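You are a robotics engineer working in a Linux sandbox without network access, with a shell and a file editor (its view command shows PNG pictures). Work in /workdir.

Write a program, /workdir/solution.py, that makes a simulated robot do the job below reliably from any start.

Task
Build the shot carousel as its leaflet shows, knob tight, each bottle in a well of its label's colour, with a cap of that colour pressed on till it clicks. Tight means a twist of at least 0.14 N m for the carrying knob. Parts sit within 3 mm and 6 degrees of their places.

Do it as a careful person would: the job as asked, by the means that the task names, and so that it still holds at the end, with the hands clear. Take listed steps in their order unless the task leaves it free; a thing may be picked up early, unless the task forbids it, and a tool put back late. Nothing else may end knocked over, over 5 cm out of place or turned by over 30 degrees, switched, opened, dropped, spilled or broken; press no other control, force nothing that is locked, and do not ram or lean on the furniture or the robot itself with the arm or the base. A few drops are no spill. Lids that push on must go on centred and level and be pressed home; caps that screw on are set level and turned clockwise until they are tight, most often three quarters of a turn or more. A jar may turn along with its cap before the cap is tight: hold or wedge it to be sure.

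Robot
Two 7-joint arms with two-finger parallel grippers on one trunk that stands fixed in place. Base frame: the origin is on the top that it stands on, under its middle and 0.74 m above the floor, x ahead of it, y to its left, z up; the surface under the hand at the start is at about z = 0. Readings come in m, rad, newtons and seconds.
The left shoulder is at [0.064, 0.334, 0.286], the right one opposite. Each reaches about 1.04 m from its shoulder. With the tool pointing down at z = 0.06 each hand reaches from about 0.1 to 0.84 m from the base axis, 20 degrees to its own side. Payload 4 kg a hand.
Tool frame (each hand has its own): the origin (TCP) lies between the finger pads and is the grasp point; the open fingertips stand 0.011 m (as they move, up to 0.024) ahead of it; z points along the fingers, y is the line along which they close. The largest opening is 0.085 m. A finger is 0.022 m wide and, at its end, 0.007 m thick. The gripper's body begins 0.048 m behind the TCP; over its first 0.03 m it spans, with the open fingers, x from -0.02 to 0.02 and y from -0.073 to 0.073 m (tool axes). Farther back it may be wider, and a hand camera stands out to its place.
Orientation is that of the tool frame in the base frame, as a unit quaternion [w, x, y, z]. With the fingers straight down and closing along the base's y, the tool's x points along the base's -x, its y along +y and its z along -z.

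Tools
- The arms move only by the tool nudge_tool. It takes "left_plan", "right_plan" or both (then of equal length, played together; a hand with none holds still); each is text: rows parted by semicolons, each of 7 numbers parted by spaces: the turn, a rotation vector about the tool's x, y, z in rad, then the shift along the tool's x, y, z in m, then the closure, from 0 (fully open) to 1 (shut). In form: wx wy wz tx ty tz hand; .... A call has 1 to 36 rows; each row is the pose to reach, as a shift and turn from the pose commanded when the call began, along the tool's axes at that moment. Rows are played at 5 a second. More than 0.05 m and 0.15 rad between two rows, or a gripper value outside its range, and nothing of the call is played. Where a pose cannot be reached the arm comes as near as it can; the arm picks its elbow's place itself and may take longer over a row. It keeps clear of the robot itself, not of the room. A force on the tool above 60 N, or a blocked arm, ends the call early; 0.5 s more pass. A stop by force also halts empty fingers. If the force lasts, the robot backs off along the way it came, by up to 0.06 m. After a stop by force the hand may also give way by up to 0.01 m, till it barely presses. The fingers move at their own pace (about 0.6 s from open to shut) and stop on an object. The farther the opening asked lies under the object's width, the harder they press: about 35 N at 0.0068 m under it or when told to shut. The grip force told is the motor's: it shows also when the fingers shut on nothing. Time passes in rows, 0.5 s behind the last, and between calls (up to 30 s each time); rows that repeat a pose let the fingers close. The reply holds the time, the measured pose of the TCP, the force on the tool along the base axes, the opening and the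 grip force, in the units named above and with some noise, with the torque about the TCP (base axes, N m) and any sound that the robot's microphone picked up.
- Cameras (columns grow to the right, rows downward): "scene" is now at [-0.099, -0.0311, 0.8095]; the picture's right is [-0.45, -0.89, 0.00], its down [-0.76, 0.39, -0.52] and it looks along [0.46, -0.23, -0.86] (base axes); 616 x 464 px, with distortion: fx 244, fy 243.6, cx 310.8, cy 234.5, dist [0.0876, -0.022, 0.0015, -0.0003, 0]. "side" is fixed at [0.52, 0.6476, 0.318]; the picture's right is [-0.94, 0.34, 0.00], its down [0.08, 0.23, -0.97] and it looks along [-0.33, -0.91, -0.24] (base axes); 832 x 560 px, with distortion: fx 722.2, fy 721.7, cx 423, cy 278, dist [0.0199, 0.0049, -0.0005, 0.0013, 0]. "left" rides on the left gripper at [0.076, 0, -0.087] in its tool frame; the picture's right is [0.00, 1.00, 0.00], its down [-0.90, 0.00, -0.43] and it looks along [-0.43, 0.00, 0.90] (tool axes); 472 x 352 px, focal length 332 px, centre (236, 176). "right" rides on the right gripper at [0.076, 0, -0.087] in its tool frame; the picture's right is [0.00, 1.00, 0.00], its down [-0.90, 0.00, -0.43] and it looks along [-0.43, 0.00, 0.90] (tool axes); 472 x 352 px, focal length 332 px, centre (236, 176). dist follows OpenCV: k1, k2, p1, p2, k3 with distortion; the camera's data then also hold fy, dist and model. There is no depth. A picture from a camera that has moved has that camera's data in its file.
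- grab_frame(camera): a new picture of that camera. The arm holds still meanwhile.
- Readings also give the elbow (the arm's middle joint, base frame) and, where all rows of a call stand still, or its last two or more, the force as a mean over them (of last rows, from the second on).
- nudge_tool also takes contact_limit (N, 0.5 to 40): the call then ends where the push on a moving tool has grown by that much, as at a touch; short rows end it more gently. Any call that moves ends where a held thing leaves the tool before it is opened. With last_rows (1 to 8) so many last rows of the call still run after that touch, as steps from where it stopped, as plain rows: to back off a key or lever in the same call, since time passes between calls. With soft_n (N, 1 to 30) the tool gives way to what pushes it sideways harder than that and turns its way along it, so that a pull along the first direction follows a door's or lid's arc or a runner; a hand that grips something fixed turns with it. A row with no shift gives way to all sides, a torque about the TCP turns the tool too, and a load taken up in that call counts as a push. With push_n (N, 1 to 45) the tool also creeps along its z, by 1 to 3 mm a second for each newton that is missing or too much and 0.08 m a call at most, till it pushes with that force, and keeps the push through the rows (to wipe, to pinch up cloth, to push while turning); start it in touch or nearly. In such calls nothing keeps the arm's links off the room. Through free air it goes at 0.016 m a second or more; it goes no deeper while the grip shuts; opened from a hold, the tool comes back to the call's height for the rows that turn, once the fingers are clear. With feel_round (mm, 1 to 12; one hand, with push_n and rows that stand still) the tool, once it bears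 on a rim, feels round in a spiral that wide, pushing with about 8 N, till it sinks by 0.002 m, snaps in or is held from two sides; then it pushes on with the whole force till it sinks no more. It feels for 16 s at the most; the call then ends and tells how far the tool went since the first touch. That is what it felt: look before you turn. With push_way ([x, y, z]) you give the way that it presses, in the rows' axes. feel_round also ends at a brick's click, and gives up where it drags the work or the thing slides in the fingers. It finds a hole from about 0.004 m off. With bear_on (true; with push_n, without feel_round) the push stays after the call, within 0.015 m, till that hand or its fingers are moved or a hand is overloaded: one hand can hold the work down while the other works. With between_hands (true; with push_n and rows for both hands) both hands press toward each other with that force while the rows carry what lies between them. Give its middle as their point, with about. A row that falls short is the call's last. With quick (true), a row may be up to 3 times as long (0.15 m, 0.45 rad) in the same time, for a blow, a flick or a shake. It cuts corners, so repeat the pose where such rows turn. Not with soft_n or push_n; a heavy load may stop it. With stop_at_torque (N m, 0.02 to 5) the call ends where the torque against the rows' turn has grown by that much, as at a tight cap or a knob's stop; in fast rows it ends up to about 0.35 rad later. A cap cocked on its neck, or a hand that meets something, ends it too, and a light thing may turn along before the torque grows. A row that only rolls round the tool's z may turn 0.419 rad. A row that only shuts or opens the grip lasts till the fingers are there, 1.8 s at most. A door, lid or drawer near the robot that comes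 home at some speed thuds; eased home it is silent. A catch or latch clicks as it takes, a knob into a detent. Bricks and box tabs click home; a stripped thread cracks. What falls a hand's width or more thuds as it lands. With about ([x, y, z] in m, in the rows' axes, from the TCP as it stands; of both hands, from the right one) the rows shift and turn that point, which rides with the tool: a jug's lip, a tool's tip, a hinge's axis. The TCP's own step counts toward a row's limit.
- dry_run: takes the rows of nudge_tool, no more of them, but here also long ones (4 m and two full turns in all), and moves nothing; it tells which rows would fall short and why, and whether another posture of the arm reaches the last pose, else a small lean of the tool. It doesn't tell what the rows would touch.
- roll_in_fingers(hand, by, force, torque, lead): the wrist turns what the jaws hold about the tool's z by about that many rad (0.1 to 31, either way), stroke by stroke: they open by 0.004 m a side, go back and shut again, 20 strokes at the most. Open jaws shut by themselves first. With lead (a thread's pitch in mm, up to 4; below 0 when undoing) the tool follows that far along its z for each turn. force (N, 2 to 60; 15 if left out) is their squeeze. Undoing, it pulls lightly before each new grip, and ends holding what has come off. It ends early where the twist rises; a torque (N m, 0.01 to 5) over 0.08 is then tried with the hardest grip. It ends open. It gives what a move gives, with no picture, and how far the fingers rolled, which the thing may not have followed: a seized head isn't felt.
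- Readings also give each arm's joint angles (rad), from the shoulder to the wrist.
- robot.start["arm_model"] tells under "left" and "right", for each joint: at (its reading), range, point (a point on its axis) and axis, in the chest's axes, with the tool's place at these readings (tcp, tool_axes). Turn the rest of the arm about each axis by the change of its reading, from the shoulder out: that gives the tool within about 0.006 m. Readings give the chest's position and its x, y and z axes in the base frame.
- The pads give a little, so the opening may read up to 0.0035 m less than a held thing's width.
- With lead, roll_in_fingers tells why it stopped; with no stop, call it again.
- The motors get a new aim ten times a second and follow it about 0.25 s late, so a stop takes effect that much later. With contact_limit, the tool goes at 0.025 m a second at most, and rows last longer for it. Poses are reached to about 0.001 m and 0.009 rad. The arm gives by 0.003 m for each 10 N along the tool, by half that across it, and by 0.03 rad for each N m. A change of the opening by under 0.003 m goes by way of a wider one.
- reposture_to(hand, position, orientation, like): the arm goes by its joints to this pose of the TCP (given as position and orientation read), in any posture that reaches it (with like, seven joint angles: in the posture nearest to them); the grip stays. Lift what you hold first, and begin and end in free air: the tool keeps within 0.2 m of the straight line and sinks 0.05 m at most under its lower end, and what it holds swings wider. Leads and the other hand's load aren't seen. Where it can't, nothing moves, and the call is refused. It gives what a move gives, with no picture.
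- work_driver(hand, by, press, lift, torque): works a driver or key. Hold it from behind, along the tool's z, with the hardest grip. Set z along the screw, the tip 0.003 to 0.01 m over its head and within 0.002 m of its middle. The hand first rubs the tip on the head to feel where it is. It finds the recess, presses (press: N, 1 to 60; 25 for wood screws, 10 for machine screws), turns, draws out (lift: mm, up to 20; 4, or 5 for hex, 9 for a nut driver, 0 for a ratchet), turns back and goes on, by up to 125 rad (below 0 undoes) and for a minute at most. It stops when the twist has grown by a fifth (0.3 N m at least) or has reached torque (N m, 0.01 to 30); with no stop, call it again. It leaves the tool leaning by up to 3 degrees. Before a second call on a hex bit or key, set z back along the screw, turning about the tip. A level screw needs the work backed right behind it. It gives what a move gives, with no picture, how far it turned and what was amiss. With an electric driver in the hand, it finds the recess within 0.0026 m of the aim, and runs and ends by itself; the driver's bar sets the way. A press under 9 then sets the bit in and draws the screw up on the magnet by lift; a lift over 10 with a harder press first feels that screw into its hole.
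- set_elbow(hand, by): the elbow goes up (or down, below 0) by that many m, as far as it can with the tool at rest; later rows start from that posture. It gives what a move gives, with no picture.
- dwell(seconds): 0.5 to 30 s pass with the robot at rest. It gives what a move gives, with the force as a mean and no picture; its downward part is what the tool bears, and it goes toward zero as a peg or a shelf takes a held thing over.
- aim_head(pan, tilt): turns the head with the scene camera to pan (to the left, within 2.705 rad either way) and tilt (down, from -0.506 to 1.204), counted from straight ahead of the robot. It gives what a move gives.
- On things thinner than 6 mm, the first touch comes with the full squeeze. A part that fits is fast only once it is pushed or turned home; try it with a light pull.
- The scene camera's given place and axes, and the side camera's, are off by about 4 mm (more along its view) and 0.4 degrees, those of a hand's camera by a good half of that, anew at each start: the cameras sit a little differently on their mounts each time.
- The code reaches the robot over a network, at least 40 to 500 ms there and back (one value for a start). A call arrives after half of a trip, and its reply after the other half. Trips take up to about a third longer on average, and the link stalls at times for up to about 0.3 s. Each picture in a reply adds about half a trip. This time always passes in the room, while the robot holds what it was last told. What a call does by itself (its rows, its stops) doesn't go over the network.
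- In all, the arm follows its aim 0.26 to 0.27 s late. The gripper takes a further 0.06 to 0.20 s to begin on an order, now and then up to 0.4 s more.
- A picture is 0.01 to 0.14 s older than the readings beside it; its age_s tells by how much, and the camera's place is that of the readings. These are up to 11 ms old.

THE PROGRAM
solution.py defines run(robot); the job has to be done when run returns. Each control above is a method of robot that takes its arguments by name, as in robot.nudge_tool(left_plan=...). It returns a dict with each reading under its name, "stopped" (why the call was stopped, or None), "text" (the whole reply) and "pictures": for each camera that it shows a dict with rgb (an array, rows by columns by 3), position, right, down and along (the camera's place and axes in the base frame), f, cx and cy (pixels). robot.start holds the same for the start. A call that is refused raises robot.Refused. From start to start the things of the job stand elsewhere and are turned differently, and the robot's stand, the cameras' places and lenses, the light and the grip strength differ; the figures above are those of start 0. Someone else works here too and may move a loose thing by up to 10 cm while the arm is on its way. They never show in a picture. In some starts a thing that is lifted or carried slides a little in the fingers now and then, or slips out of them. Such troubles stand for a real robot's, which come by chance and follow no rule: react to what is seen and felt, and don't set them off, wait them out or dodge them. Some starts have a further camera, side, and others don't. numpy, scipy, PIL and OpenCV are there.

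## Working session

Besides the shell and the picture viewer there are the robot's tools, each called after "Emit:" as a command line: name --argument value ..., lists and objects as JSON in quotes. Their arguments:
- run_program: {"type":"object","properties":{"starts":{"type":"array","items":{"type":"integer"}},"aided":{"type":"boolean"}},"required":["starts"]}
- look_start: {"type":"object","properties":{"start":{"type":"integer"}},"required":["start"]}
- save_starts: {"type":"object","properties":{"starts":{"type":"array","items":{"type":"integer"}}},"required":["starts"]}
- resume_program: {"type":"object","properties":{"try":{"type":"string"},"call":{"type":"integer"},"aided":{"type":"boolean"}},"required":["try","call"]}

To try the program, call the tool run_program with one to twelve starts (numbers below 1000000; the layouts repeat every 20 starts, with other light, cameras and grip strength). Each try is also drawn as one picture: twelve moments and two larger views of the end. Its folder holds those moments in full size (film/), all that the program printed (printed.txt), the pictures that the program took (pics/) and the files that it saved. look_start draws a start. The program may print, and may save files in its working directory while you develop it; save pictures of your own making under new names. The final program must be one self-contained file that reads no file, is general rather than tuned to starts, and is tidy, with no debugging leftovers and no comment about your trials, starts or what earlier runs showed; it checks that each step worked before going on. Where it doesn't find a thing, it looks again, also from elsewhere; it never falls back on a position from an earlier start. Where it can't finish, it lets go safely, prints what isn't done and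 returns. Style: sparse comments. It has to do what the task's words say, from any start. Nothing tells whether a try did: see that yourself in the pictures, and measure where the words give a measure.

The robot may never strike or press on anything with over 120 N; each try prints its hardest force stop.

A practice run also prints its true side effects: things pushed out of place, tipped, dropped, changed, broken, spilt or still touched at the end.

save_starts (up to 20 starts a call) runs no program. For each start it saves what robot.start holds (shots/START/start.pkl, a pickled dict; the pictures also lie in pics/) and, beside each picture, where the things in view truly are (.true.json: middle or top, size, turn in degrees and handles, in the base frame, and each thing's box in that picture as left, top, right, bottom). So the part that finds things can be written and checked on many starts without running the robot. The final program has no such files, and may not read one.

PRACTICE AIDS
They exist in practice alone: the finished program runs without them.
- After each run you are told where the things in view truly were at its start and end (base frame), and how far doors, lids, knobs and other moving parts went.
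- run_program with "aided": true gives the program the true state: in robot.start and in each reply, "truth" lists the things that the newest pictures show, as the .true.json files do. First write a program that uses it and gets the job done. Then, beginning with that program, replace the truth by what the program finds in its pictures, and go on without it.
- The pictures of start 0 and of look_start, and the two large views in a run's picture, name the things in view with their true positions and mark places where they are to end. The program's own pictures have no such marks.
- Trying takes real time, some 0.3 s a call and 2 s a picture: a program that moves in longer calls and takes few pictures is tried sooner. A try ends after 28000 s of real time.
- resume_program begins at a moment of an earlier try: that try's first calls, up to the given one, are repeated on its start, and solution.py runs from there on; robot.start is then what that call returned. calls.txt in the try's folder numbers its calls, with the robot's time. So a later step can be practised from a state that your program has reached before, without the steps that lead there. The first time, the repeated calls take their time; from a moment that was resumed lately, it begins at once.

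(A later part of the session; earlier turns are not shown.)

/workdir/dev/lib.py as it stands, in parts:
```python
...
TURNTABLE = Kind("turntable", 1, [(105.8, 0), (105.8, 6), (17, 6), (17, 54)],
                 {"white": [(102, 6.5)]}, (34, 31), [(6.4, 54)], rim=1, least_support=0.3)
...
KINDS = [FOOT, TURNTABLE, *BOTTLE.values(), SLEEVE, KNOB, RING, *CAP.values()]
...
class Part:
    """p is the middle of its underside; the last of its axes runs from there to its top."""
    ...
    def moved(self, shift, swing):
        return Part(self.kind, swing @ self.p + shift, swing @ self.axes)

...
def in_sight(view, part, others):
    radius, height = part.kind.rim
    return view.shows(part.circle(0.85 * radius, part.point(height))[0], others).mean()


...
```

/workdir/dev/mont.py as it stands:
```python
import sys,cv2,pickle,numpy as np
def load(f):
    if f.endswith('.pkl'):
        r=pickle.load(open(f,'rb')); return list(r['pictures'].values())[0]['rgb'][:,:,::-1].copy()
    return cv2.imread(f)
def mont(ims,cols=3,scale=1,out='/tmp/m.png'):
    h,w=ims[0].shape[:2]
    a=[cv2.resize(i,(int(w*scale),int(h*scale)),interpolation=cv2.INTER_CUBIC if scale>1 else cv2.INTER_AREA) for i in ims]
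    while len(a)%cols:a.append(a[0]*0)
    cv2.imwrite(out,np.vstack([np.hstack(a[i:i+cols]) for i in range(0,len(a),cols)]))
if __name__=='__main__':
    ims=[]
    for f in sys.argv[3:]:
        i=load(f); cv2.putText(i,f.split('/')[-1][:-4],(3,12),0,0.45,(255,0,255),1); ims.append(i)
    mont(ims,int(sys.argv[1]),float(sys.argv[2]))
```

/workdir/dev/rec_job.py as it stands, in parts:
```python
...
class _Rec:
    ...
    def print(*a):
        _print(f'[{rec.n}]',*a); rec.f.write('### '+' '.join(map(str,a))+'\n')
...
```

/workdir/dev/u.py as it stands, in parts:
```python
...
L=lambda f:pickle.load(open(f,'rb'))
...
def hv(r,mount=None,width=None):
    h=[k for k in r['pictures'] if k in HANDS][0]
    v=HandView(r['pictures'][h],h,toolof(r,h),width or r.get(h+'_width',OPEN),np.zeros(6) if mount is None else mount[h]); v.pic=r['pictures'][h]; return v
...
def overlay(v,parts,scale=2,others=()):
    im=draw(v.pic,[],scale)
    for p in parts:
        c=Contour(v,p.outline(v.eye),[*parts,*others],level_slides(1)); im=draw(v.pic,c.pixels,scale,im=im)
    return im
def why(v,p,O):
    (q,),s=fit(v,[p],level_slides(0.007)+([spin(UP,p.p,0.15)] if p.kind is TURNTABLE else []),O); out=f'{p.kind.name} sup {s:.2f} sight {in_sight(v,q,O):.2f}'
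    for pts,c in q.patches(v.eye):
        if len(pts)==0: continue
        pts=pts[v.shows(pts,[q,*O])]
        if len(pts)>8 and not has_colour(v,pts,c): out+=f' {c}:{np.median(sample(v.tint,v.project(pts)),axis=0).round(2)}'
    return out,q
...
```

```bash
cd /workdir && cat src/h_*.py src/i_*.py src/j_*.py
```

```text
class Looker(Mover):
    """Keeps the world up to date with the hands' cameras."""

    ANYTHING = [(0, 0, 2, 0, 0.18)]

    def __init__(self, robot):
        super().__init__(robot)
        self.world = World(self.space)
        self.hand = "right"

    def hands(self):
        return sorted(HANDS, key=lambda hand: hand != self.hand)

    def change_to(self, hand):
        if hand != self.hand:
            self.park(self.hand, self.world.cylinders())
            self.hand = hand

    def picture(self):
        hand = self.hand
        self.arms.call("dwell", seconds=0.5)
        picture = self.robot.grab_frame(camera=hand)["pictures"][hand]
        return HandView(picture, hand, self.arms.frame(hand), self.arms.width(hand), self.world.mounts[hand])

    def view_of(self, target, distance, hands=None, facing=None):
        """Brings an empty hand's camera over the target, if possible facing that way."""
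        things = self.ANYTHING if distance > 0.35 else np.vstack([self.world.cylinders(), (0, 0, 2, 0, 0.09)])
        poses = []
        for pitch, yaw in product((0.1, -0.2, 0.4), YAWS):
            axes = tool_axes(yaw, pitch)
            eye = target - distance * axes @ CAMERA_AIM
            if self.space.has_view(eye, target):
                poses.append(Pose(eye - axes @ CAMERA_AT, yaw, pitch))
        for hand in (hands or self.hands()) if poses else ():
            here = self.arms.pose(hand)
            gaps = self.space.clearance(hand, poses, hand_spheres(OPEN), things, self.other_arm(hand))
            costs = [len(self.space.sweep(hand, here, q)) + 30 * q.pitch if facing is None
                     else abs(wrap(q.yaw - facing)) + 3 * abs(q.pitch) for q in poses]
            for i in [i for i in np.argsort(costs) if gaps[i] > 0.01][:3]:
                self.change_to(hand)
                if self.travel(hand, poses[i], things):
                    if distance > 0.35:
                        self.straighten(hand, 0.08)
                    return self.picture()
        return None

    def survey(self, facing=None):
        """Yields pictures from all over the table."""
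        for hand in HANDS:
            if self.arms.width(hand) < 0.08:
                self.arms.grip(hand, OPEN)
        for row, y in enumerate(self.space.room.right + np.array([0.72, 0.44, 0.17])):
            for x in (0.14, 0.33, 0.52)[::1 if row % 2 else -1]:
                if view := self.view_of(np.array([x, y, 0.02]), 0.42, HANDS if y > 0.05 else HANDS[::-1], facing):
                    self.world.update(view)
                    yield view

    def measure_room(self):
        views = [View(self.robot.start["pictures"]["scene"])]
        for hand in HANDS:
            self.arms.call("set_elbow", hand=hand, by=0.2)
        pan, tilt = self.robot.start["head pan, tilt"]
        for aside in (0, -0.4, 0.4):
            if aside:
                self.arms.call("aim_head", pan=pan + aside, tilt=tilt)
            views.append(View(self.robot.grab_frame(camera="scene")["pictures"]["scene"]))
            self.space.room = find_room(views)
            if self.space.room:
                break
        else:
            raise Trouble("the table's edges were not found")
        for hand in HANDS:
            self.park(hand, self.ANYTHING)
        views.append(View(self.robot.grab_frame(camera="scene")["pictures"]["scene"]))
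        self.space.room = find_room(views) or self.space.room

    def take_stock(self):
        """Finds the parts, then the cameras' true places from close looks at them from several sides."""
        world = self.world
        views = list(self.survey())
        more = chain(self.survey(np.pi), self.survey(0.0))
        while any(map(world.missing, KINDS)) and (view := next(more, None)):
            views.append(view)
        if world.missing(FOOT) or world.missing(TURNTABLE):
            raise Trouble("the foot or the turntable was not found")
        self.space.room.left = world.found(TURNTABLE)[0].p[1] + TURNTABLE.radius + 0.03
        parts = [part for kind in KINDS for part in world.found(kind)]
        for hand in self.hands():
            handy = self.space.shoulder[hand] * [1, 0.3, 0] + [0.3, 0, 0]
            spot = at_height(min(parts, key=lambda part: norm(part.p - handy)).p, 0.05)
            away = np.arctan2(*(spot - self.space.shoulder[hand])[1::-1])
            views += filter(None, [self.view_of(spot, 0.25, [hand], away + roll) for roll in (1.1, np.pi, TAU - 1.1)])
        world.mounts, shifts = find_mounts(views, parts)
        for part, shift in zip(parts, shifts):
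            part.p = part.p + shift
        world.mount(parts[0])

    def search(self, kind):
        """Looks for a loose part of this kind: where one was last seen, then everywhere."""
        world = self.world
        for part in [part for part in world.loose if part.kind is kind]:
            if not world.found(kind) and (view := self.view_of(part.p, 0.4)):
                world.update(view)
        views = chain(self.survey(), self.survey(np.pi), self.survey(0.0))
        while not world.found(kind):
            if not next(views, None):
                raise Trouble(f"no loose {kind.name} was found")
        return world.found(kind)


# ---------------------------------------------------------------- choosing grips

Grip = namedtuple("Grip", "cost hand part pose")
PITCHES = (0.0, -0.2, 0.2, -0.4, 0.4, -0.6, 0.6, -0.8, 0.8)
STAND_OFF = 0.09


def grip_pose(part, yaw, pitch):
    """Holds an upright part with the pads' lowest corner at its grip height."""
    tip = tip_reach(part.kind.grip_width)
    on_axis = tool_axes(yaw, pitch) @ [0.007 * np.clip(pitch / 0.5, -1, 1), 0, tip - 0.004]
    height = part.p[2] + part.kind.grip_height + tip * np.cos(pitch) + PAD_HALF * abs(np.sin(pitch))
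    return Pose(at_height(part.p - on_axis, height), yaw, pitch)


def backed_off(pose, by=STAND_OFF):
    return pose.shifted(-by * pose.axes[:, 2])


def lifted(pose, by):
    """Up, and a little away from whatever made the hand lean."""
    return pose.shifted(by * at_height(-0.25 * pose.axes[:, 2], 1.0))


def hover_height(place):
    """How high a part's underside is held while its place is looked at."""
    if place.p[2] < 0.01:
        return 0.11
    return 0.135 if place.kind in BOTTLE.values() else 0.185


class Planner(Looker):
    """Chooses hand, grip and, where a part has to change either, a spot to set it down."""

    def best_grip(self, hand, part, pitch, slack):
        spheres, other_arm = hand_spheres(part.kind.grip_width + slack), self.other_arm(hand)
        on_spindle = part.kind in STACK and part.p[2] > 0.01
        things = [] if on_spindle else self.world.cylinders(but=part)
        lift = hover_height(part) - part.p[2]
        poses = [grip_pose(part, yaw, pitch) for yaw in YAWS]
        if on_spindle:
            poses = [Pose(at_height(q.p, max(q.p[2], OVER_SPINDLE)), q.yaw, q.pitch) for q in poses]
        gaps = np.full(len(poses), 0.015)
        for back, up in [(0, 0), (0.02, 0), (0.05, 0), (STAND_OFF, 0), (0, lift / 3), (0, lift * 2 / 3), (0, lift)]:
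            way = [lifted(backed_off(q, back), up) for q in poses]
            gaps = np.minimum(gaps, self.space.clearance(hand, way, spheres, things, other_arm))
            poses, gaps = [q for q, gap in zip(poses, gaps) if gap > 0], gaps[gaps > 0]
            if not poses:
                return None
        here = self.arms.pose(hand)
        costs = np.array([len(self.space.sweep(hand, here, q)) for q in poses]) - 4000 * gaps
        costs += 30 * np.array([sum(norm(q.p - bad.p) < 0.02 and abs(wrap(q.yaw - bad.yaw)) < 0.6 for bad in self.failed) for q in poses])
        return Grip(costs.min(), hand, part, poses[np.argmin(costs)])

    def best_of(self, hand, parts, pitch, slack):
        return min(filter(None, (self.best_grip(hand, part, pitch, slack) for part in parts)), key=lambda g: g.cost, default=None)

    def free_spots(self, kind, but=None):
        """Places on the table with room for a hand round them, the roomiest first."""
        room = self.space.room
        points = level_grid(np.arange(0.1, room.back, 0.02), np.arange(room.right, room.left, 0.02), 0.0).reshape(-1, 3)
        carousel = (*self.world.built[0].p[:2], TURNTABLE.radius + 0.02 * (kind is not TURNTABLE), 0, 1)
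        things = np.vstack([self.world.cylinders(but), self.space.stands, carousel]) * [1, 1, 1, 0, 1]
        gaps = np.minimum(cylinder_distance(points, things), room.distance(points)) - kind.radius
        spots = []
        for i in np.argsort(-gaps):
            if gaps[i] > 0.008 and all(norm(points[i] - spot.p) > 0.04 for spot in spots):
                spots.append(Part(kind, points[i]))
        return spots

    def ways_in(self, kind):
        """Each hand and pitch with which a part of this kind can be put on the carousel."""
        for pitch, hand in product(PITCHES[:1 if kind is KNOB else 5], self.hands()):
            if self.best_of(hand, self.world.places(kind), pitch, RELEASE_SLACK):
                yield hand, pitch

    def plan_direct(self, parts):
        for hand, pitch in self.ways_in(parts[0].kind):
            if grip := self.best_of(hand, parts, pitch, PICK_SLACK):
                return grip
        return None

    def plan_aside(self, parts, next_ways):
        """A grip, and a spot from which the part can be taken again in one of the next ways."""
        for pitch, hand in product(PITCHES, self.hands()):
            if grip := self.best_of(hand, parts, pitch, PICK_SLACK):
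                for spot in self.free_spots(grip.part.kind, grip.part):
                    if all(self.best_grip(h, spot, p, PICK_SLACK) for h, p in [(hand, pitch), *next_ways]):
                        return grip, spot
        raise Trouble(f"no hand can get at the {parts[0].kind.name}")


# ---------------------------------------------------------------- the job

class Builder(Planner):
    def __init__(self, robot):
        super().__init__(robot)
        self.held = None
        self.failed = []
        self.knob_tight = False

    def held_part(self):
        return self.held.moved(*self.arms.frame(self.hand))

    def hold(self, part):
        p, axes = self.arms.frame(self.hand)
        self.held = part.moved(-p @ axes, axes.T)
        self.held.p[1] = 0

    def check_hold(self):
        kind = self.held.kind
        if self.arms.width(self.hand) < kind.grip_width - SQUEEZE + 1.5 * MM:
            self.world.loose[Part(kind, at_height(self.held_part().p, 0.0))] = 0
            self.held = None
            raise Trouble(f"the {kind.name} is not in the fingers")

    def look_at_held(self):
        """Takes a picture and follows any slide of the part between the pads."""
        view = self.picture()
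        self.check_hold()
        part, (p, axes) = self.held_part(), view.tool
        freedoms = [slide(axes[:, 0], 0.005), slide(axes[:, 2], 0.01), spin(axes[:, 1], p + 0.015 * axes[:, 2], 0.2)]
        _, unmoved = fit(view, [part], [slide(axis, 0.5 * MM) for axis in axes.T])
        (slid,), support = fit(view, [part], freedoms)
        if support > unmoved + 0.04:
            self.hold(slid)
        return view

    def carry(self, goal):
        floor = 0.11 + self.arms.frame(self.hand)[0][2] - self.held_part().p[2]
        if not self.travel(self.hand, goal, self.world.cylinders(), self.held.spheres(), floor):
            raise Trouble(f"there is no way to carry the {self.held.kind.name}")

    def pose_for(self, point, yaw):
        """The tool pose in which the held part stands upright on the point."""
        pitch = np.arctan2(-self.held.axes[0, 2], -self.held.axes[2, 2])
        return Pose(point - tool_axes(yaw, pitch) @ self.held.p, yaw, pitch)

    def pick(self, grip):
        _, hand, part, pose = grip
        kind, world, arms = part.kind, self.world, self.arms
        self.change_to(hand)
        arms.set_opening(hand, kind.grip_width + PICK_SLACK)
        self.failed.append(pose)
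        if not self.travel(hand, backed_off(pose), world.cylinders()):
            raise Trouble(f"there is no way to the {kind.name}")
        votes = world.loose[part]
        world.update(self.picture())
        if world.loose.get(part, 0) <= votes:
            world.loose[part] = 0
            raise Trouble(f"the {kind.name} is not where it was")
        planned, pose = pose, grip_pose(part, pose.yaw, pose.pitch)
        gaps = self.space.clearance(hand, [backed_off(pose, by) for by in (0, 0.02, 0.05)], hand_spheres(arms.width(hand)),
                                    world.cylinders(but=part), self.other_arm(hand))
        if gaps.min() < -1.5 * MM:
            raise Trouble(f"something stands too near the {kind.name}")
        stopped = arms.move(hand, pose, step=0.005, contact_limit=5)
        if stopped:
            raise Trouble(f"the fingers met something at the {kind.name}")
        arms.settle(hand, pose, within=MM)
        arms.grip(hand, kind.grip_width - SQUEEZE)
        if abs(arms.width(hand) - kind.grip_width) > 3.5 * MM:
            arms.grip(hand, arms.width(hand) + PICK_SLACK)
            world.loose[part] = 0
            raise Trouble(f"the fingers did not close on the {kind.name}")
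        self.failed.pop()
        del world.loose[part]
        self.hold(part)
        arms.move(hand, lifted(pose, hover_height(part)), step=0.025)
        self.check_hold()

    def lower(self, pose, force=4):
        return self.arms.move(self.hand, pose, step=0.004, contact_limit=force)

    def release(self):
        self.arms.grip(self.hand, self.held.kind.grip_width + RELEASE_SLACK)
        self.held = None

    def withdraw(self):
        self.arms.move(self.hand, backed_off(self.arms.pose(self.hand)), step=0.025)

    def set_down(self, spots):
        pitch = self.pose_for(UP, 0).pitch
        for spot in spots:
            grip = self.best_grip(self.hand, spot, pitch, PICK_SLACK)
            if grip and cylinder_distance(spot.p, self.world.cylinders() * [1, 1, 1, 0, 1]) > spot.kind.radius + 0.005:
                self.carry(self.pose_for(at_height(spot.p, hover_height(spot)), grip.pose.yaw))
                self.world.update(self.look_at_held(), [self.held_part()])
                if cylinder_distance(spot.p, self.world.cylinders() * [1, 1, 1, 0, 1]) > spot.kind.radius + 0.005:
                    break
        else:
            raise Trouble(f"there is no room to set the {self.held.kind.name} down")
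        self.arms.move(self.hand, self.pose_for(spot.p + 0.015 * UP, grip.pose.yaw), step=0.02)
        self.lower(self.pose_for(spot.p - 0.002 * UP, grip.pose.yaw), force=3)
        self.check_hold()
        self.world.loose[spot] = 1
        self.release()
        self.withdraw()

    def move_aside(self, parts, next_ways=()):
        grip, spot = self.plan_aside(parts, next_ways)
        self.pick(grip)
        self.set_down([spot, *self.free_spots(spot.kind)])

    def fetch(self, kind):
        if kind is TURNTABLE:
            foot = self.world.built[0]
            while near := [part for other in KINDS[2:] for part in self.world.found(other)
                           if norm(part.p - foot.p) < kind.radius + other.radius + 0.008]:
                self.move_aside(near[:1])
        parts = self.search(kind)
        grip = self.plan_direct(parts)
        if not grip:
            self.move_aside(parts, list(self.ways_in(kind))[:1])
            grip = self.plan_direct(self.search(kind))
        if not grip:
            raise Trouble(f"no hand can bring the {kind.name} to its place")
        self.pick(grip)

    def hover(self):
        """Brings the held part over a free place and looks at both. Returns the place and the tool's yaw."""
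        kind, world = self.held.kind, self.world
        for _ in range(3):
            grip = self.best_of(self.hand, world.places(kind), self.pose_for(UP, 0).pitch, RELEASE_SLACK)
            if not grip:
                raise Trouble(f"the {kind.name} cannot reach its place as it is held")
            self.carry(self.pose_for(at_height(grip.part.p, hover_height(grip.part)), grip.pose.yaw))
            view = self.look_at_held()
            if kind is not TURNTABLE and not world.update(view, [self.held_part()]):
                raise Trouble("the carousel is not where it was")
            if kind in CAP.values():
                bottle = min(world.built, key=lambda part: norm(part.point(CAP_SEAT) - grip.part.p))
                bottle.p = (recognise(view, bottle, [*world.parts(but=bottle), self.held_part()], 0.003) or bottle).p
            place = min(world.places(kind), key=lambda place: norm(place.p - grip.part.p))
            if norm(place.p - grip.part.p) < 0.008:
                return place, grip.pose.yaw
        raise Trouble("the carousel does not stand still")

    def insert(self, place, yaw):
        """Lowers the held part to its place, feeling for the opening where it catches."""
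        kind, hand, arms = place.kind, self.hand, self.arms
        entry = (FOOT.height if kind in STACK else place.p[2] + WELL_TOP - WELL_FLOOR) + 0.005
        seat = place.p + KNOB_THREAD * UP * (kind is KNOB)
        above = self.pose_for(at_height(seat, entry), yaw)
        arms.follow(hand, [[arms.pose(hand), self.pose_for(at_height(seat, hover_height(place) - 0.008), yaw), above]], step=0.02)
        arms.settle(hand, above)
        for _ in range(4):
            lowest = max(self.pose_for(seat, yaw).p[2], OVER_SPINDLE)
            here = arms.pose(hand)
            self.lower(here.shifted((lowest - 0.0015 - here.p[2]) * UP))
            self.check_hold()
            if arms.frame(hand)[0][2] < lowest + 0.002:
                return
            self.look_at_held()
            if self.held_part().p[2] < seat[2] + 0.002:
                return
            arms.press(hand, 8, feel_round=4)
        raise Trouble(f"the {kind.name} does not go down to its place")

    def press_cap(self):
        self.arms.press(self.hand, 15)
        if not any(sound in self.arms.heard for sound in ("snap", "click")):
            raise Trouble("the cap did not click")

    def tighten_knob(self):
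        hand, arms = self.hand, self.arms
        self.held = None
        for _ in range(5):
            arms.call("roll_in_fingers", hand=hand, by=15, force=30, torque=0.16, lead=KNOB_LEAD)
            if "torque" in str(arms.reading["stopped"]):
                break
        arms.aim[hand] = arms.frame(hand)
        arms.grip(hand, KNOB.grip_width - SQUEEZE)
        arms.press(hand, 12)
        p, axes = arms.aim[hand]
        stopped = arms.play(hand, [(p, axes @ turn_z(0.015 * row)) for row in range(1, 37)], push_n=12, stop_at_torque=0.19)
        self.knob_tight = "torque" in str(stopped)
        arms.grip(hand, KNOB.grip_width + PICK_SLACK)

    def confirm(self, place):
        """Looks whether the part sits in its place, from a second side if need be."""
        world, view = self.world, self.picture()
        for turned in (2.0, -2.0, None):
            if view and (part := recognise(view, place, world.parts(), 0.004)):
                world.mount(part)
                world.update(view)
                return
            view = turned and self.view_of(place.middle, 0.3, facing=self.arms.pose(self.hand).yaw + turned)
        raise Trouble(f"the {place.kind.name} is not seen in its place")

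    def add(self, kind):
        self.fetch(kind)
        place, yaw = self.hover()
        self.arms.heard = ""
        self.insert(place, yaw)
        if kind in CAP.values():
            self.press_cap()
        if kind is KNOB:
            self.tighten_knob()
        else:
            self.release()
        self.withdraw()
        self.confirm(place)

    def recover(self):
        """Gets clear of the work and frees the hand."""
        hand, arms = self.hand, self.arms
        if self.held:
            self.check_hold()
            arms.move(hand, arms.pose(hand).shifted(max(0.185 - self.held_part().p[2], 0.001) * UP), step=0.02)
            self.set_down(self.free_spots(self.held.kind))
        elif arms.pose(hand).p[2] < 0.11:
            self.withdraw()

    def build(self):
        self.measure_room()
        self.take_stock()
        troubles = 0
        for kind in [*STACK, *BOTTLE.values(), *CAP.values()]:
            while len(self.world.mounted(kind)) < kind.count:
                try:
                    self.recover()
                    self.add(kind)
                    troubles = 0
                except Trouble as trouble:
                    troubles += 1
                    if troubles == 5:
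                        raise
                    print(f"Trying again: {trouble}.")

    def not_done(self):
        left = [f"{kind.count - len(self.world.mounted(kind))} x {kind.name} not in place"
                for kind in KINDS[1:] if len(self.world.mounted(kind)) < kind.count]
        return left + ["knob not tight"] * (not self.knob_tight)


def run(robot):
    builder = Builder(robot)
    try:
        builder.build()
    except (Trouble, robot.Refused) as trouble:
        print(f"Stopping: {trouble}.")
    builder.park(builder.hand, builder.world.cylinders())
    left = builder.not_done()
    print(f"Not done: {'; '.join(left)}." if left else "The carousel is built.")
```

```bash
cd /workdir && cat dev/u.py dev/rec_job.py dev/build.sh dev/py dev/t_plan.py; cat runs/014_start2/printed.txt | head -60
```

```text
import sys,pickle,glob,json,time
sys.path.insert(0,'/workdir/dev')
from lib import *
from mont import mont
np.set_printoptions(suppress=True,precision=4,linewidth=170)
L=lambda f:pickle.load(open(f,'rb'))
def toolof(r,h):
    if h+'_orientation' not in r:
        p=r['pictures'][h]; A=np.array([p['right'],p['down'],p['along']]); R=A.T@CAMERA_AXES
        R=Rotation.from_matrix(R).as_matrix()
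        return p['position']-R@[0.0757,0,-0.0855],R
    w,x,y,z=r[h+'_orientation']; return np.array(r[h+'_position']),Rotation.from_quat([x,y,z,w]).as_matrix()
def draw(pic,pix,scale=2,col=(255,0,255),im=None):
    if im is None: im=cv2.resize(pic['rgb'][:,:,::-1].copy(),None,fx=scale,fy=scale,interpolation=cv2.INTER_CUBIC)
    for u in pix:
        cv2.circle(im,tuple((((u+0.5)*scale-0.5)*16).round().astype(int).tolist()),12,col,-1,cv2.LINE_AA,4)
    return im
NAMES={'carousel foot':FOOT,'bearing ring':RING,'day turntable':TURNTABLE,'ginger shot bottle':BOTTLE['green'],'turmeric shot bottle':BOTTLE['orange'],'column sleeve':SLEEVE,'green shot cap':CAP['green'],'orange shot cap':CAP['orange'],'carrying knob':KNOB}
def truth_parts(truth):
    return [Part(NAMES[t['name']],at_height(t['centre'],t['foot_top_z'][0]),turn_z(np.radians(t['yaw']+(-90 if t['name']=='day turntable' else 0)))) for t in truth if t['name'] in NAMES]
def hv(r,mount=None,width=None):
    h=[k for k in r['pictures'] if k in HANDS][0]
    v=HandView(r['pictures'][h],h,toolof(r,h),width or r.get(h+'_width',OPEN),np.zeros(6) if mount is None else mount[h]); v.pic=r['pictures'][h]; return v
CAMERA_AXES = np.array([[0, 1, 0], [-0.90259, 0, -0.4305], [-0.4305, 0, 0.90259]])
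def handpk(d): return [r for r in map(L,sorted(glob.glob(d+'/g*.pkl'))) if set(r['pictures'])&set(HANDS)]
def overlay(v,parts,scale=2,others=()):
    im=draw(v.pic,[],scale)
    for p in parts:
        c=Contour(v,p.outline(v.eye),[*parts,*others],level_slides(1)); im=draw(v.pic,c.pixels,scale,im=im)
    return im
def why(v,p,O):
    (q,),s=fit(v,[p],level_slides(0.007)+([spin(UP,p.p,0.15)] if p.kind is TURNTABLE else []),O); out=f'{p.kind.name} sup {s:.2f} sight {in_sight(v,q,O):.2f}'
    for pts,c in q.patches(v.eye):
        if len(pts)==0: continue
        pts=pts[v.shows(pts,[q,*O])]
        if len(pts)>8 and not has_colour(v,pts,c): out+=f' {c}:{np.median(sample(v.tint,v.project(pts)),axis=0).round(2)}'
    return out,q
def crop(v,q,size=230,ov=True,text=''):
    u=v.project(q.middle); h=int(max(q.kind.radius,q.kind.height/2)*1.3/norm(v.eye-q.middle)*332)+12
    im=np.pad(overlay(v,[q] if ov else [],3),((3*h,3*h),(3*h,3*h),(0,0))); x,y=np.clip(u.astype(int),0,[471,351])*3
    im=cv2.resize(im[y:y+6*h,x:x+6*h],(size,size),interpolation=cv2.INTER_AREA); cv2.putText(im,text,(2,12),0,0.45,(255,0,0),1); return im


import pickle as _pk,time as _tm,sys as _sys
class _Rec:
    def __init__(s,robot):
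        s._r=robot; s.start=robot.start; s.Refused=robot.Refused; s.last=robot.start; s.n=0; s.f=open('log.txt','w')
    def __getattr__(s,name):
        f=getattr(s._r,name)
        def g(**k):
            fr=_sys._getframe(1); st=[]; b=None
            while fr:
                n=fr.f_code.co_name
                if isinstance(fr.f_locals.get('self'),Builder): b=fr.f_locals['self']
                if n=='build': break
                if n not in ('call','play','follow','add'): st.append(n)
                fr=fr.f_back
            s.n+=1
            try: r=f(**k)
            except Exception as e:
                s.f.write(f'{s.n} {name} REFUSED {e} {k}\n'); s.f.flush(); raise
            h=k.get('hand') or ('left' if 'left_plan' in k else 'right' if 'right_plan' in k else b.hand)
            o=f"{s.n} {'/'.join(st[::-1][-4:])}"
            if 'left_position' in r:
                s.last=r
                if name!='dwell': s.f.write(f"{o} t{r['t']:.0f} {h[0]} {(np.array(r[h+'_position'])*1000).round(1).tolist()} F{r[h+'_force']} Tz{r[h+'_wrist_torque'][2]} w{r[h+'_width']*1000:.1f} {r.get('heard') or ''} {(r['stopped'] or '').split('; the commanded')[0]}\n")
            if name=='dry_run' and 'short' in r['text']: s.f.write(f"{o} {r['text']}\n")
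            if name=='grab_frame':
                T=lambda p:(p.kind.name,p.p,p.axes)
                _pk.dump({**s.last,**r,'state':dict(loose=[(T(p),n) for p,n in b.world.loose.items()],built=[T(p) for p in b.world.built],held=b.held and T(b.held),mounts=b.world.mounts,room=b.space.room and vars(b.space.room),where=o)},open(f'g{s.n:04d}.pkl','wb'))
                s.f.write(f"{o} PIC held={b.held and (b.held.kind.name,(b.held.p*1000).round(1).tolist(),round(float(b.held.axes[0,2]),3))}\n")
            s.f.flush()
            return r
        return g
_run=run
_print=print
def run(robot):
    global print
    t0=_tm.time(); rec=_Rec(robot)
    def print(*a):
        _print(f'[{rec.n}]',*a); rec.f.write('### '+' '.join(map(str,a))+'\n')
    _run(rec); _print('real',round(_tm.time()-t0),'cpu',round(_tm.process_time()))
#!/bin/bash
cd /workdir; cat src/[a-y]_*.py > dev/lib.py; cat dev/lib.py $1 > solution.py
#!/bin/bash
cd /workdir; export OMP_NUM_THREADS=1 OPENBLAS_NUM_THREADS=1; cat src/[a-y]_*.py > dev/lib.py; PYTHONPATH=$PYTHONPATH:/workdir/dev python3 "$@"
from u import *
from multiprocessing import Pool
FULL={int(d.split('start')[1]):f for d,f in L('/workdir/dev/rec.pkl')[1].items()}; K={k.name:k for k in KINDS}
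class R: pass
def one(s):
    r=R(); r.start=L(f'/workdir/shots/{s}/start.pkl'); b=Builder(r); t0=time.time()
    for h in HANDS: b.arms.aim[h]=(b.parking[h].p,b.parking[h].axes)
    b.space.room=find_room([View(r.start['pictures']['scene'])])
    T=json.load(open(glob.glob(f'/workdir/shots/{s}/**/*scene.true.json',recursive=True)[0])); T=truth_parts(T['things'] if isinstance(T,dict) else T)
    if s in FULL: T=[Part(K[k],p) for k,p in FULL[s]]
    w=b.world; w.loose={p:1 for p in T}; b.space.room.left=w.found(TURNTABLE)[0].p[1]+0.136; w.mount(w.found(FOOT)[0]); out=f'{s}:'
    def aside(parts,nw=()):
        g,spot=b.plan_aside(parts,nw); del w.loose[g.part]; w.loose[spot]=1; b.hand=g.hand; return f' [aside {g.hand[0]}{g.pose.pitch} {g.part.p[:2].round(2)}->{spot.p[:2].round(2)}]'
    for kind in [*STACK,*BOTTLE.values(),*CAP.values()]:
        out+=' '+kind.name[:2].upper()
        while w.found(kind):
          try:
            if kind is TURNTABLE:
                for p in [p for p in w.loose if p.kind is not kind and norm(p.p-w.built[0].p)<kind.radius+p.kind.radius+0.008]: out+=aside([p])
            g=b.plan_direct(w.found(kind))
            if not g: out+=aside(w.found(kind),list(b.ways_in(kind))[:1]); g=b.plan_direct(w.found(kind))
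            b.hand=g.hand; del w.loose[g.part]; w.mount(b.best_of(g.hand,w.places(kind),g.pose.pitch,RELEASE_SLACK).part); out+=f' {g.hand[0]}{g.pose.pitch or ""}'
          except Exception as e: out+=f' FAIL {e} {w.found(kind)[0].p}'; del w.loose[w.found(kind)[0]]
    return out+f' {time.time()-t0:.0f}s'
if __name__=='__main__':
    for o in Pool(2).imap(one,map(int,sys.argv[1:]) if sys.argv[1:] else range(20)): print(o)
[254] Trying again: the turmeric bottle is not in the fingers.
[313] Trying again: the carousel is not where it was.
[333] Trying again: the carousel is not where it was.
[353] Trying again: the carousel is not where it was.
[373] Trying again: the carousel is not where it was.
[393] Stopping: the carousel is not where it was.
[395] Not done: 1 x turmeric bottle not in place; 4 x green cap not in place; 3 x orange cap not in place.
real 1235 cpu 37
```

```bash
cd /workdir; cut -c1-170 runs/014_start2/log.txt | awk '$1>=60 && $1<=150' | sed 's/fetch\///; s/left_//'
```

```text
60 take_stock/view_of/picture PIC held=None
62 view_of/change_to/park/travel t108 r [374.4, -299.2, 440.5] F[0.0, 1.9, -0.3] Tz-0.04 w85.3  
63 change_to/park/straighten/reposture t112 r [373.8, -299.2, 439.8] F[-0.2, -0.6, -0.4] Tz0.02 w85.3  
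65 take_stock/view_of/travel t119 l [305.1, 66.3, 197.1] F[-0.8, 0.1, -0.5] Tz0.03 w85.3  
67 take_stock/view_of/picture PIC held=None
69 take_stock/view_of/travel t125 l [344.9, 55.5, 196.4] F[0.7, -0.2, -0.2] Tz0.0 w85.3  
71 take_stock/view_of/picture PIC held=None
73 take_stock/view_of/travel t131 l [334.5, 94.1, 197.0] F[0.3, 0.2, 0.3] Tz-0.03 w85.3  
75 take_stock/view_of/picture PIC held=None
77 pick/travel t139 l [466.1, 291.6, 112.4] F[-0.1, -0.1, -0.1] Tz0.05 w71.1  
79 pick/picture PIC held=None
80 pick/move t146 l [466.6, 290.0, 23.4] F[0.0, 0.3, -0.7] Tz-0.01 w71.1  
81 pick/settle/move t147 l [466.6, 291.1, 23.3] F[-0.1, -0.6, 0.8] Tz-0.03 w71.1  
82 pick/grip t149 l [466.5, 291.0, 23.3] F[-0.1, 0.4, -0.7] Tz-0.02 w55.1  
83 pick/move t151 l [466.3, 290.2, 132.6] F[0.6, -0.4, -0.7] Tz-0.03 w55.1  
85 hover/carry/travel t156 l [326.9, 68.9, 209.2] F[-0.4, 0.6, -0.6] Tz0.02 w55.1  
87 hover/look_at_held/picture PIC held=('bearing ring', [-0.4, 0.0, 23.3], -0.001)
88 insert t160 l [327.4, 69.2, 178.7] F[-0.2, -0.6, -0.4] Tz0.0 w55.1  
89 insert/settle/move t161 l [327.4, 70.5, 177.6] F[0.4, -0.2, -1.0] Tz0.03 w55.1  
90 insert/settle/move t162 l [328.7, 69.3, 177.7] F[-0.4, 0.8, -1.0] Tz-0.04 w55.1  
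91 insert/settle/move t163 l [328.4, 69.5, 178.8] F[-0.1, -0.1, -0.5] Tz-0.03 w55.1  
92 insert/settle/move t164 l [328.4, 70.6, 178.5] F[-1.0, -0.3, -0.8] Tz0.0 w55.1  
93 insert/settle/move t165 l [328.5, 70.4, 177.5] F[0.1, 0.2, -0.4] Tz-0.01 w55.1  
94 insert/lower/move t170 l [327.6, 69.4, 104.1] F[-3.0, -0.7, -0.2] Tz-0.03 w55.1  
95 release/grip t172 l [328.0, 69.5, 104.0] F[-0.6, 0.4, -0.1] Tz-0.02 w65.0  
96 withdraw/move t174 l [328.0, 69.1, 195.3] F[0.2, -0.4, 0.2] Tz0.01 w65.0  
98 confirm/picture PIC held=None
100 pick/travel t178 l [310.4, 272.5, 143.8] F[-0.5, -0.1, 0.8] Tz0.01 w50.5  
102 pick/picture PIC held=None
103 pick/move t186 l [309.4, 273.0, 54.4] F[-0.3, -0.5, 0.2] Tz0.01 w50.5  
104 pick/grip t187 l [309.4, 273.1, 54.6] F[-0.3, 0.3, 1.1] Tz-0.06 w32.9  
105 pick/move t189 l [309.4, 272.1, 165.6] F[0.1, -0.3, -4.3] Tz0.0 w32.9  
107 hover/carry/travel t192 l [329.8, 69.7, 241.5] F[-0.2, 0.3, -3.7] Tz0.02 w32.9  
109 hover/look_at_held/picture PIC held=('turntable', [0.0, 0.0, 54.6], 0.0)
110 insert t196 l [327.9, 70.6, 210.0] F[0.4, -1.4, -4.2] Tz0.01 w32.9  
111 insert/settle/move t197 l [328.9, 69.4, 210.1] F[1.3, 0.8, -3.0] Tz-0.01 w32.9  
112 insert/settle/move t198 l [328.8, 69.4, 208.9] F[-0.2, -0.5, -3.2] Tz0.02 w32.9  
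113 insert/settle/move t199 l [328.8, 69.5, 209.8] F[0.9, -0.6, -4.1] Tz0.02 w32.9  
114 insert/lower/move t205 l [328.9, 70.1, 104.1] F[-0.3, -0.3, -2.9] Tz0.0 w32.6  
115 release/grip t207 l [328.9, 70.1, 104.0] F[0.7, -0.3, -0.8] Tz0.05 w44.4  
116 withdraw/move t209 l [330.1, 68.9, 194.7] F[-0.7, -0.2, -0.2] Tz0.01 w44.4  
118 confirm/picture PIC held=None
120 pick/travel t214 l [452.5, 151.2, 136.8] F[0.2, -0.3, 0.2] Tz-0.03 w44.4  
122 pick/picture PIC held=None
123 pick/move t221 l [452.9, 151.0, 48.2] F[-0.2, -0.3, 0.2] Tz0.01 w44.4  
124 pick/settle/move t222 l [453.9, 152.6, 47.4] F[0.3, 0.3, 0.9] Tz-0.03 w44.4  
125 pick/grip t223 l [453.7, 152.3, 48.1] F[-0.2, -0.2, -0.3] Tz-0.03 w27.7  
126 pick/move t225 l [453.7, 153.0, 158.4] F[0.8, -0.1, 0.8] Tz-0.01 w27.7  
128 hover/carry/travel t228 l [328.2, 69.9, 233.4] F[0.3, -0.2, -0.3] Tz0.01 w27.7  
130 hover/look_at_held/picture PIC held=('sleeve', [0.4, 0.0, 48.1], -0.002)
131 insert t232 l [329.1, 69.8, 203.4] F[-0.3, 0.2, -1.0] Tz-0.01 w27.7  
132 insert/lower/move t236 l [328.9, 69.8, 133.2] F[-0.5, 0.7, 0.0] Tz0.01 w27.3  
133 release/grip t238 l [328.9, 69.3, 133.2] F[0.5, 0.7, -0.4] Tz0.01 w38.3  
134 withdraw/move t240 l [329.3, 69.1, 223.0] F[-0.2, 0.2, -0.2] Tz-0.03 w38.3  
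136 confirm/picture PIC held=None
138 pick/travel t245 l [479.3, -6.1, 132.7] F[0.7, 0.8, -0.1] Tz-0.01 w51.4  
140 pick/picture PIC held=None
141 pick/move t252 l [478.8, -6.6, 41.3] F[0.3, -0.2, 0.4] Tz-0.01 w51.4  
142 pick/grip t253 l [478.9, -6.7, 41.5] F[0.4, -0.2, -0.4] Tz-0.02 w35.7  
143 pick/move t255 l [477.7, -7.4, 151.8] F[0.3, 0.8, -0.9] Tz-0.03 w35.7  
145 hover/carry/travel t258 l [328.1, 69.7, 227.3] F[-0.7, 0.0, -0.7] Tz-0.01 w35.0  
147 hover/look_at_held/picture PIC held=('knob', [0.2, 0.0, 41.5], -0.002)
148 insert t261 l [328.5, 69.8, 196.4] F[1.4, 0.0, -0.8] Tz-0.02 w35.0  
149 insert/lower/move t263 l [328.2, 69.5, 188.5] F[-0.9, 1.5, -1.0] Tz-0.04 w35.0  stopped in row 6 (left hand): the force on the tool changed by as much as was asked
```

```bash
cd /workdir && cut -c1-170 runs/014_start2/log.txt | awk '($1>=243 && $1<=275) || ($1>=300 && $1<=314) || $1=="###"' | sed 's/fetch\///; s/left_//'
```

```text
243 insert/lower/move t609 r [267.9, 89.1, 129.1] F[-0.3, -0.3, 3.5] Tz-0.02 w22.9  
244 release/grip t610 r [267.9, 89.0, 127.5] F[-0.5, -0.8, -0.1] Tz0.02 w32.7  
245 withdraw/move t612 r [268.5, 88.7, 217.6] F[-0.2, -0.9, 0.8] Tz0.05 w32.7  
247 confirm/picture PIC held=None
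249 pick/travel t618 r [368.9, -135.2, 180.8] F[0.6, 0.7, 0.4] Tz-0.03 w38.7  
251 pick/picture PIC held=None
252 pick/move t625 r [369.0, -134.8, 90.3] F[-0.4, -0.1, -0.2] Tz0.01 w38.7  
253 pick/grip t626 r [369.1, -134.9, 90.6] F[0.1, 0.4, 0.1] Tz0.0 w22.4  
254 pick/move t629 r [368.6, -134.0, 202.0] F[0.6, -0.4, -0.2] Tz0.0 w14.7  stopped in row 7 (right hand): the held thing left the tool
### Trying again: the turmeric bottle is not in the fingers.
256 pick/travel t632 r [571.8, -313.7, 181.3] F[0.4, 0.1, -0.2] Tz-0.03 w39.1  
258 pick/picture PIC held=None
259 pick/move t639 r [572.5, -311.7, 90.4] F[0.0, 0.1, -0.5] Tz0.0 w39.1  
260 pick/grip t640 r [572.6, -311.8, 90.5] F[0.4, -1.3, 0.1] Tz0.01 w22.6  
261 pick/move t642 r [573.3, -311.2, 200.0] F[-0.4, -0.2, -0.8] Tz0.01 w22.6  
263 hover/carry/travel t648 r [390.2, 81.1, 225.1] F[0.4, 0.4, -0.8] Tz0.0 w22.6  
265 hover/look_at_held/picture PIC held=('turmeric bottle', [0.1, 0.0, 90.5], 0.004)
266 insert t652 r [389.7, 81.4, 150.6] F[-0.3, 0.0, -1.4] Tz0.0 w22.6  
267 insert/settle/move t653 r [389.8, 81.4, 151.1] F[-0.1, 0.6, -0.4] Tz0.0 w22.6  
268 insert/settle/move t654 r [389.8, 81.4, 151.0] F[0.5, -1.0, -1.2] Tz0.01 w22.6  
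269 insert/settle/move t655 r [390.7, 80.1, 151.3] F[-1.0, -0.2, -1.0] Tz0.02 w22.6  
270 insert/settle/move t656 r [390.5, 80.2, 150.9] F[0.5, -0.1, -0.3] Tz-0.02 w22.6  
271 insert/settle/move t657 r [390.5, 81.5, 152.0] F[-0.3, -0.8, -0.7] Tz-0.03 w22.6  
272 insert/lower/move t659 r [390.2, 80.7, 128.3] F[-0.1, 0.1, 2.5] Tz0.03 w22.6  
273 release/grip t661 r [390.1, 80.8, 127.1] F[-0.3, 0.2, 0.6] Tz0.01 w33.0  
274 withdraw/move t663 r [390.2, 80.5, 217.2] F[0.3, -0.7, 0.4] Tz0.0 w33.0  
300 search/view_of/travel t710 l [369.3, -133.7, 294.9] F[-0.3, 0.0, -0.9] Tz0.0 w32.7  
302 search/view_of/picture PIC held=None
304 pick/travel t714 l [369.9, -135.2, 180.5] F[-0.4, 0.2, -0.1] Tz0.02 w38.6  
306 pick/picture PIC held=None
307 pick/move t721 l [369.1, -135.4, 90.7] F[-0.1, 0.2, 0.9] Tz0.02 w38.6  
308 pick/grip t722 l [369.1, -135.4, 90.7] F[-0.1, -0.2, -0.5] Tz0.03 w22.4  
309 pick/move t725 l [368.8, -134.6, 201.1] F[0.1, -0.1, -0.2] Tz-0.01 w22.4  
311 hover/carry/travel t731 l [303.6, 126.5, 225.5] F[-0.2, 0.2, -0.2] Tz-0.01 w22.4  
313 hover/look_at_held/picture PIC held=('turmeric bottle', [-0.5, 0.0, 90.7], 0.0)
### Trying again: the carousel is not where it was.
314 recover/move t735 l [304.9, 126.4, 274.8] F[-0.1, -0.1, -1.2] Tz-0.02 w22.4  
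### Trying again: the carousel is not where it was.
### Trying again: the carousel is not where it was.
### Trying again: the carousel is not where it was.
### Stopping: the carousel is not where it was.
### Not done: 1 x turmeric bottle not in place; 4 x green cap not in place; 3 x orange cap not in place.
```

```bash
cd /workdir && cut -c1-250 runs/014_start2/log.txt | awk '($1>=149 && $1<=185)' | sed 's/fetch\///; s/left_//'; grep -c . runs/014_start2/log.txt; grep -n "held=(" runs/014_start2/log.txt | cut -c1-140; grep "left the tool" runs/*/log.txt
```

```text
149 insert/lower/move t263 l [328.2, 69.5, 188.5] F[-0.9, 1.5, -1.0] Tz-0.04 w35.0  stopped in row 6 (left hand): the force on the tool changed by as much as was asked
151 insert/look_at_held/picture PIC held=('knob', [0.2, 0.0, 41.5], -0.002)
152 tighten_knob t328 l [328.6, 69.9, 185.1] F[0.3, -1.0, -0.2] Tz0.04 w51.6  
153 tighten_knob t390 l [327.2, 70.3, 183.8] F[-0.5, -0.2, 0.3] Tz0.0 w51.6  
154 tighten_knob t460 l [327.2, 70.1, 182.2] F[0.0, 0.0, 0.2] Tz0.01 w51.6  the twist at the wrist rose to the torque asked for
155 tighten_knob/grip t461 l [327.2, 70.1, 182.2] F[0.3, 0.2, -0.2] Tz0.02 w35.0  
156 tighten_knob/press t463 l [327.2, 70.1, 182.2] F[-1.6, 3.1, 12.8] Tz-0.02 w35.0  
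157 tighten_knob t464 l [327.2, 70.1, 182.2] F[-0.1, 0.3, 0.5] Tz-0.13 w35.0  stopped in row 3 (left hand): the torque grew by the amount asked
158 tighten_knob/grip t466 l [327.2, 70.1, 182.2] F[-0.1, 0.5, 0.2] Tz0.01 w51.5  
159 withdraw/move t468 l [326.7, 70.2, 272.6] F[-0.4, -1.2, 0.8] Tz0.01 w51.5  
161 confirm/picture PIC held=None
163 pick/travel t472 l [332.9, -66.3, 181.6] F[-0.4, -0.4, 0.1] Tz0.0 w38.7  
165 pick/picture PIC held=None
166 pick/move t479 l [331.9, -67.6, 91.2] F[-0.5, -0.4, -0.8] Tz-0.02 w38.7  
167 pick/grip t481 l [331.9, -67.5, 91.2] F[-0.3, 0.1, 0.4] Tz0.01 w22.6  
168 pick/move t483 l [332.6, -67.6, 201.4] F[-0.4, -0.8, -0.2] Tz0.01 w22.6  
170 hover/carry/travel t486 l [277.1, 33.2, 226.8] F[-0.7, -0.2, -1.6] Tz0.0 w22.6  
172 hover/look_at_held/picture PIC held=('ginger bottle', [0.5, 0.0, 91.2], 0.004)
173 insert t490 l [278.1, 34.2, 151.3] F[0.3, 0.3, -0.7] Tz0.05 w22.6  
174 insert/settle/move t491 l [278.3, 34.0, 151.7] F[-0.3, -0.6, -0.5] Tz-0.03 w22.6  
175 insert/settle/move t492 l [277.4, 33.1, 151.4] F[0.9, -0.7, -0.2] Tz0.01 w22.6  
176 insert/settle/move t493 l [277.3, 33.0, 152.2] F[0.1, 0.2, -0.8] Tz0.02 w22.6  
177 insert/settle/move t494 l [277.2, 34.3, 152.1] F[0.5, 0.0, -0.6] Tz0.01 w22.6  
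178 insert/settle/move t495 l [278.4, 34.2, 151.8] F[0.3, -0.5, -1.4] Tz0.01 w22.6  
179 insert/lower/move t497 l [277.5, 33.7, 129.0] F[-1.0, -0.7, 2.3] Tz0.0 w22.6  
180 release/grip t499 l [277.4, 34.0, 127.6] F[-0.7, -1.1, -0.7] Tz-0.01 w32.5  
181 withdraw/move t501 l [278.1, 33.4, 218.6] F[0.3, 0.2, 0.1] Tz0.0 w32.5  
183 confirm/picture PIC held=None
185 pick/change_to/park/travel t510 l [297.4, 533.0, 439.5] F[0.3, 0.1, 0.2] Tz0.0 w32.5  
282
49:87 hover/look_at_held/picture PIC held=('bearing ring', [-0.4, 0.0, 23.3], -0.001)
66:109 hover/look_at_held/picture PIC held=('turntable', [0.0, 0.0, 54.6], 0.0)
82:130 hover/look_at_held/picture PIC held=('sleeve', [0.4, 0.0, 48.1], -0.002)
94:147 hover/look_at_held/picture PIC held=('knob', [0.2, 0.0, 41.5], -0.002)
97:151 insert/look_at_held/picture PIC held=('knob', [0.2, 0.0, 41.5], -0.002)
113:172 hover/look_at_held/picture PIC held=('ginger bottle', [0.5, 0.0, 91.2], 0.004)
131:196 hover/look_at_held/picture PIC held=('ginger bottle', [-0.4, 0.0, 90.6], 0.006)
146:216 hover/look_at_held/picture PIC held=('ginger bottle', [-0.1, 0.0, 91.0], 0.0)
162:237 hover/look_at_held/picture PIC held=('ginger bottle', [-0.1, 0.0, 91.1], 0.001)
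184:265 hover/look_at_held/picture PIC held=('turmeric bottle', [0.1, 0.0, 90.5], 0.004)
203:290 hover/look_at_held/picture PIC held=('turmeric bottle', [17.2, 0.0, 90.7], -0.199)
219:313 hover/look_at_held/picture PIC held=('turmeric bottle', [-0.5, 0.0, 90.7], 0.0)
223:318 recover/set_down/look_at_held/picture PIC held=('turmeric bottle', [-0.5, 0.0, 90.7], 0.0)
234:333 hover/look_at_held/picture PIC held=('turmeric bottle', [0.5, 0.0, 90.5], -0.002)
238:338 recover/set_down/look_at_held/picture PIC held=('turmeric bottle', [0.5, 0.0, 90.5], -0.002)
249:353 hover/look_at_held/picture PIC held=('turmeric bottle', [0.2, 0.0, 91.3], -0.002)
253:358 recover/set_down/look_at_held/picture PIC held=('turmeric bottle', [0.2, 0.0, 91.3], -0.002)
264:373 hover/look_at_held/picture PIC held=('turmeric bottle', [0.1, 0.0, 92.0], -0.002)
268:378 recover/set_down/look_at_held/picture PIC held=('turmeric bottle', [0.1, 0.0, 92.0], -0.002)
279:393 hover/look_at_held/picture PIC held=('turmeric bottle', [1.0, 0.0, 91.7], -0.002)
runs/014_start2/log.txt:254 fetch/pick/move t629 r [368.6, -134.0, 202.0] F[0.6, -0.4, -0.2] Tz0.0 w14.7  stopped in row 7 (right hand): the held thing left the tool
```

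```bash
cd /workdir && cat >> dev/u.py <<'EOF'
KN={k.name:k for k in KINDS}
def state(f):
    r=L(f); s=r['state']; P=lambda t:Part(KN[t[0]],t[1],t[2])
    v=hv(r,s['mounts']); loose={P(t):n for t,n in s['loose']}; built=[P(t) for t in s['built']]
    held=[P(s['held']).moved(*v.tool)] if s['held'] else []
    return r,v,loose,built,held
EOF
cat > /tmp/a.py <<'EOF'
from u import *
ims=[]
for n in (265,313,333,353):
    r,v,loose,built,held=state(f'runs/014_start2/g{n:04d}.pkl')
    T=[p for p in built if p.kind is TURNTABLE][0]
    O=[p for p in [*built,*loose,*held] if p is not T]
    print(n,why(v,T,O)[0],in_sight(v,T,held))
    ims.append(overlay(v,built+held))
mont(ims,2)
EOF
dev/py /tmp/a.py
```

```text
265 turntable sup 0.63 sight 0.61 0.7181818181818181
313 turntable sup 0.55 sight 0.31 light orange:[-1.08  0.28  0.3 ] 0.5363636363636364
333 turntable sup 0.56 sight 0.31 light orange:[-1.11  0.27  0.37] 0.5272727272727272
353 turntable sup 0.56 sight 0.30 light orange:[-1.08  0.25  0.4 ] 0.5272727272727272
```

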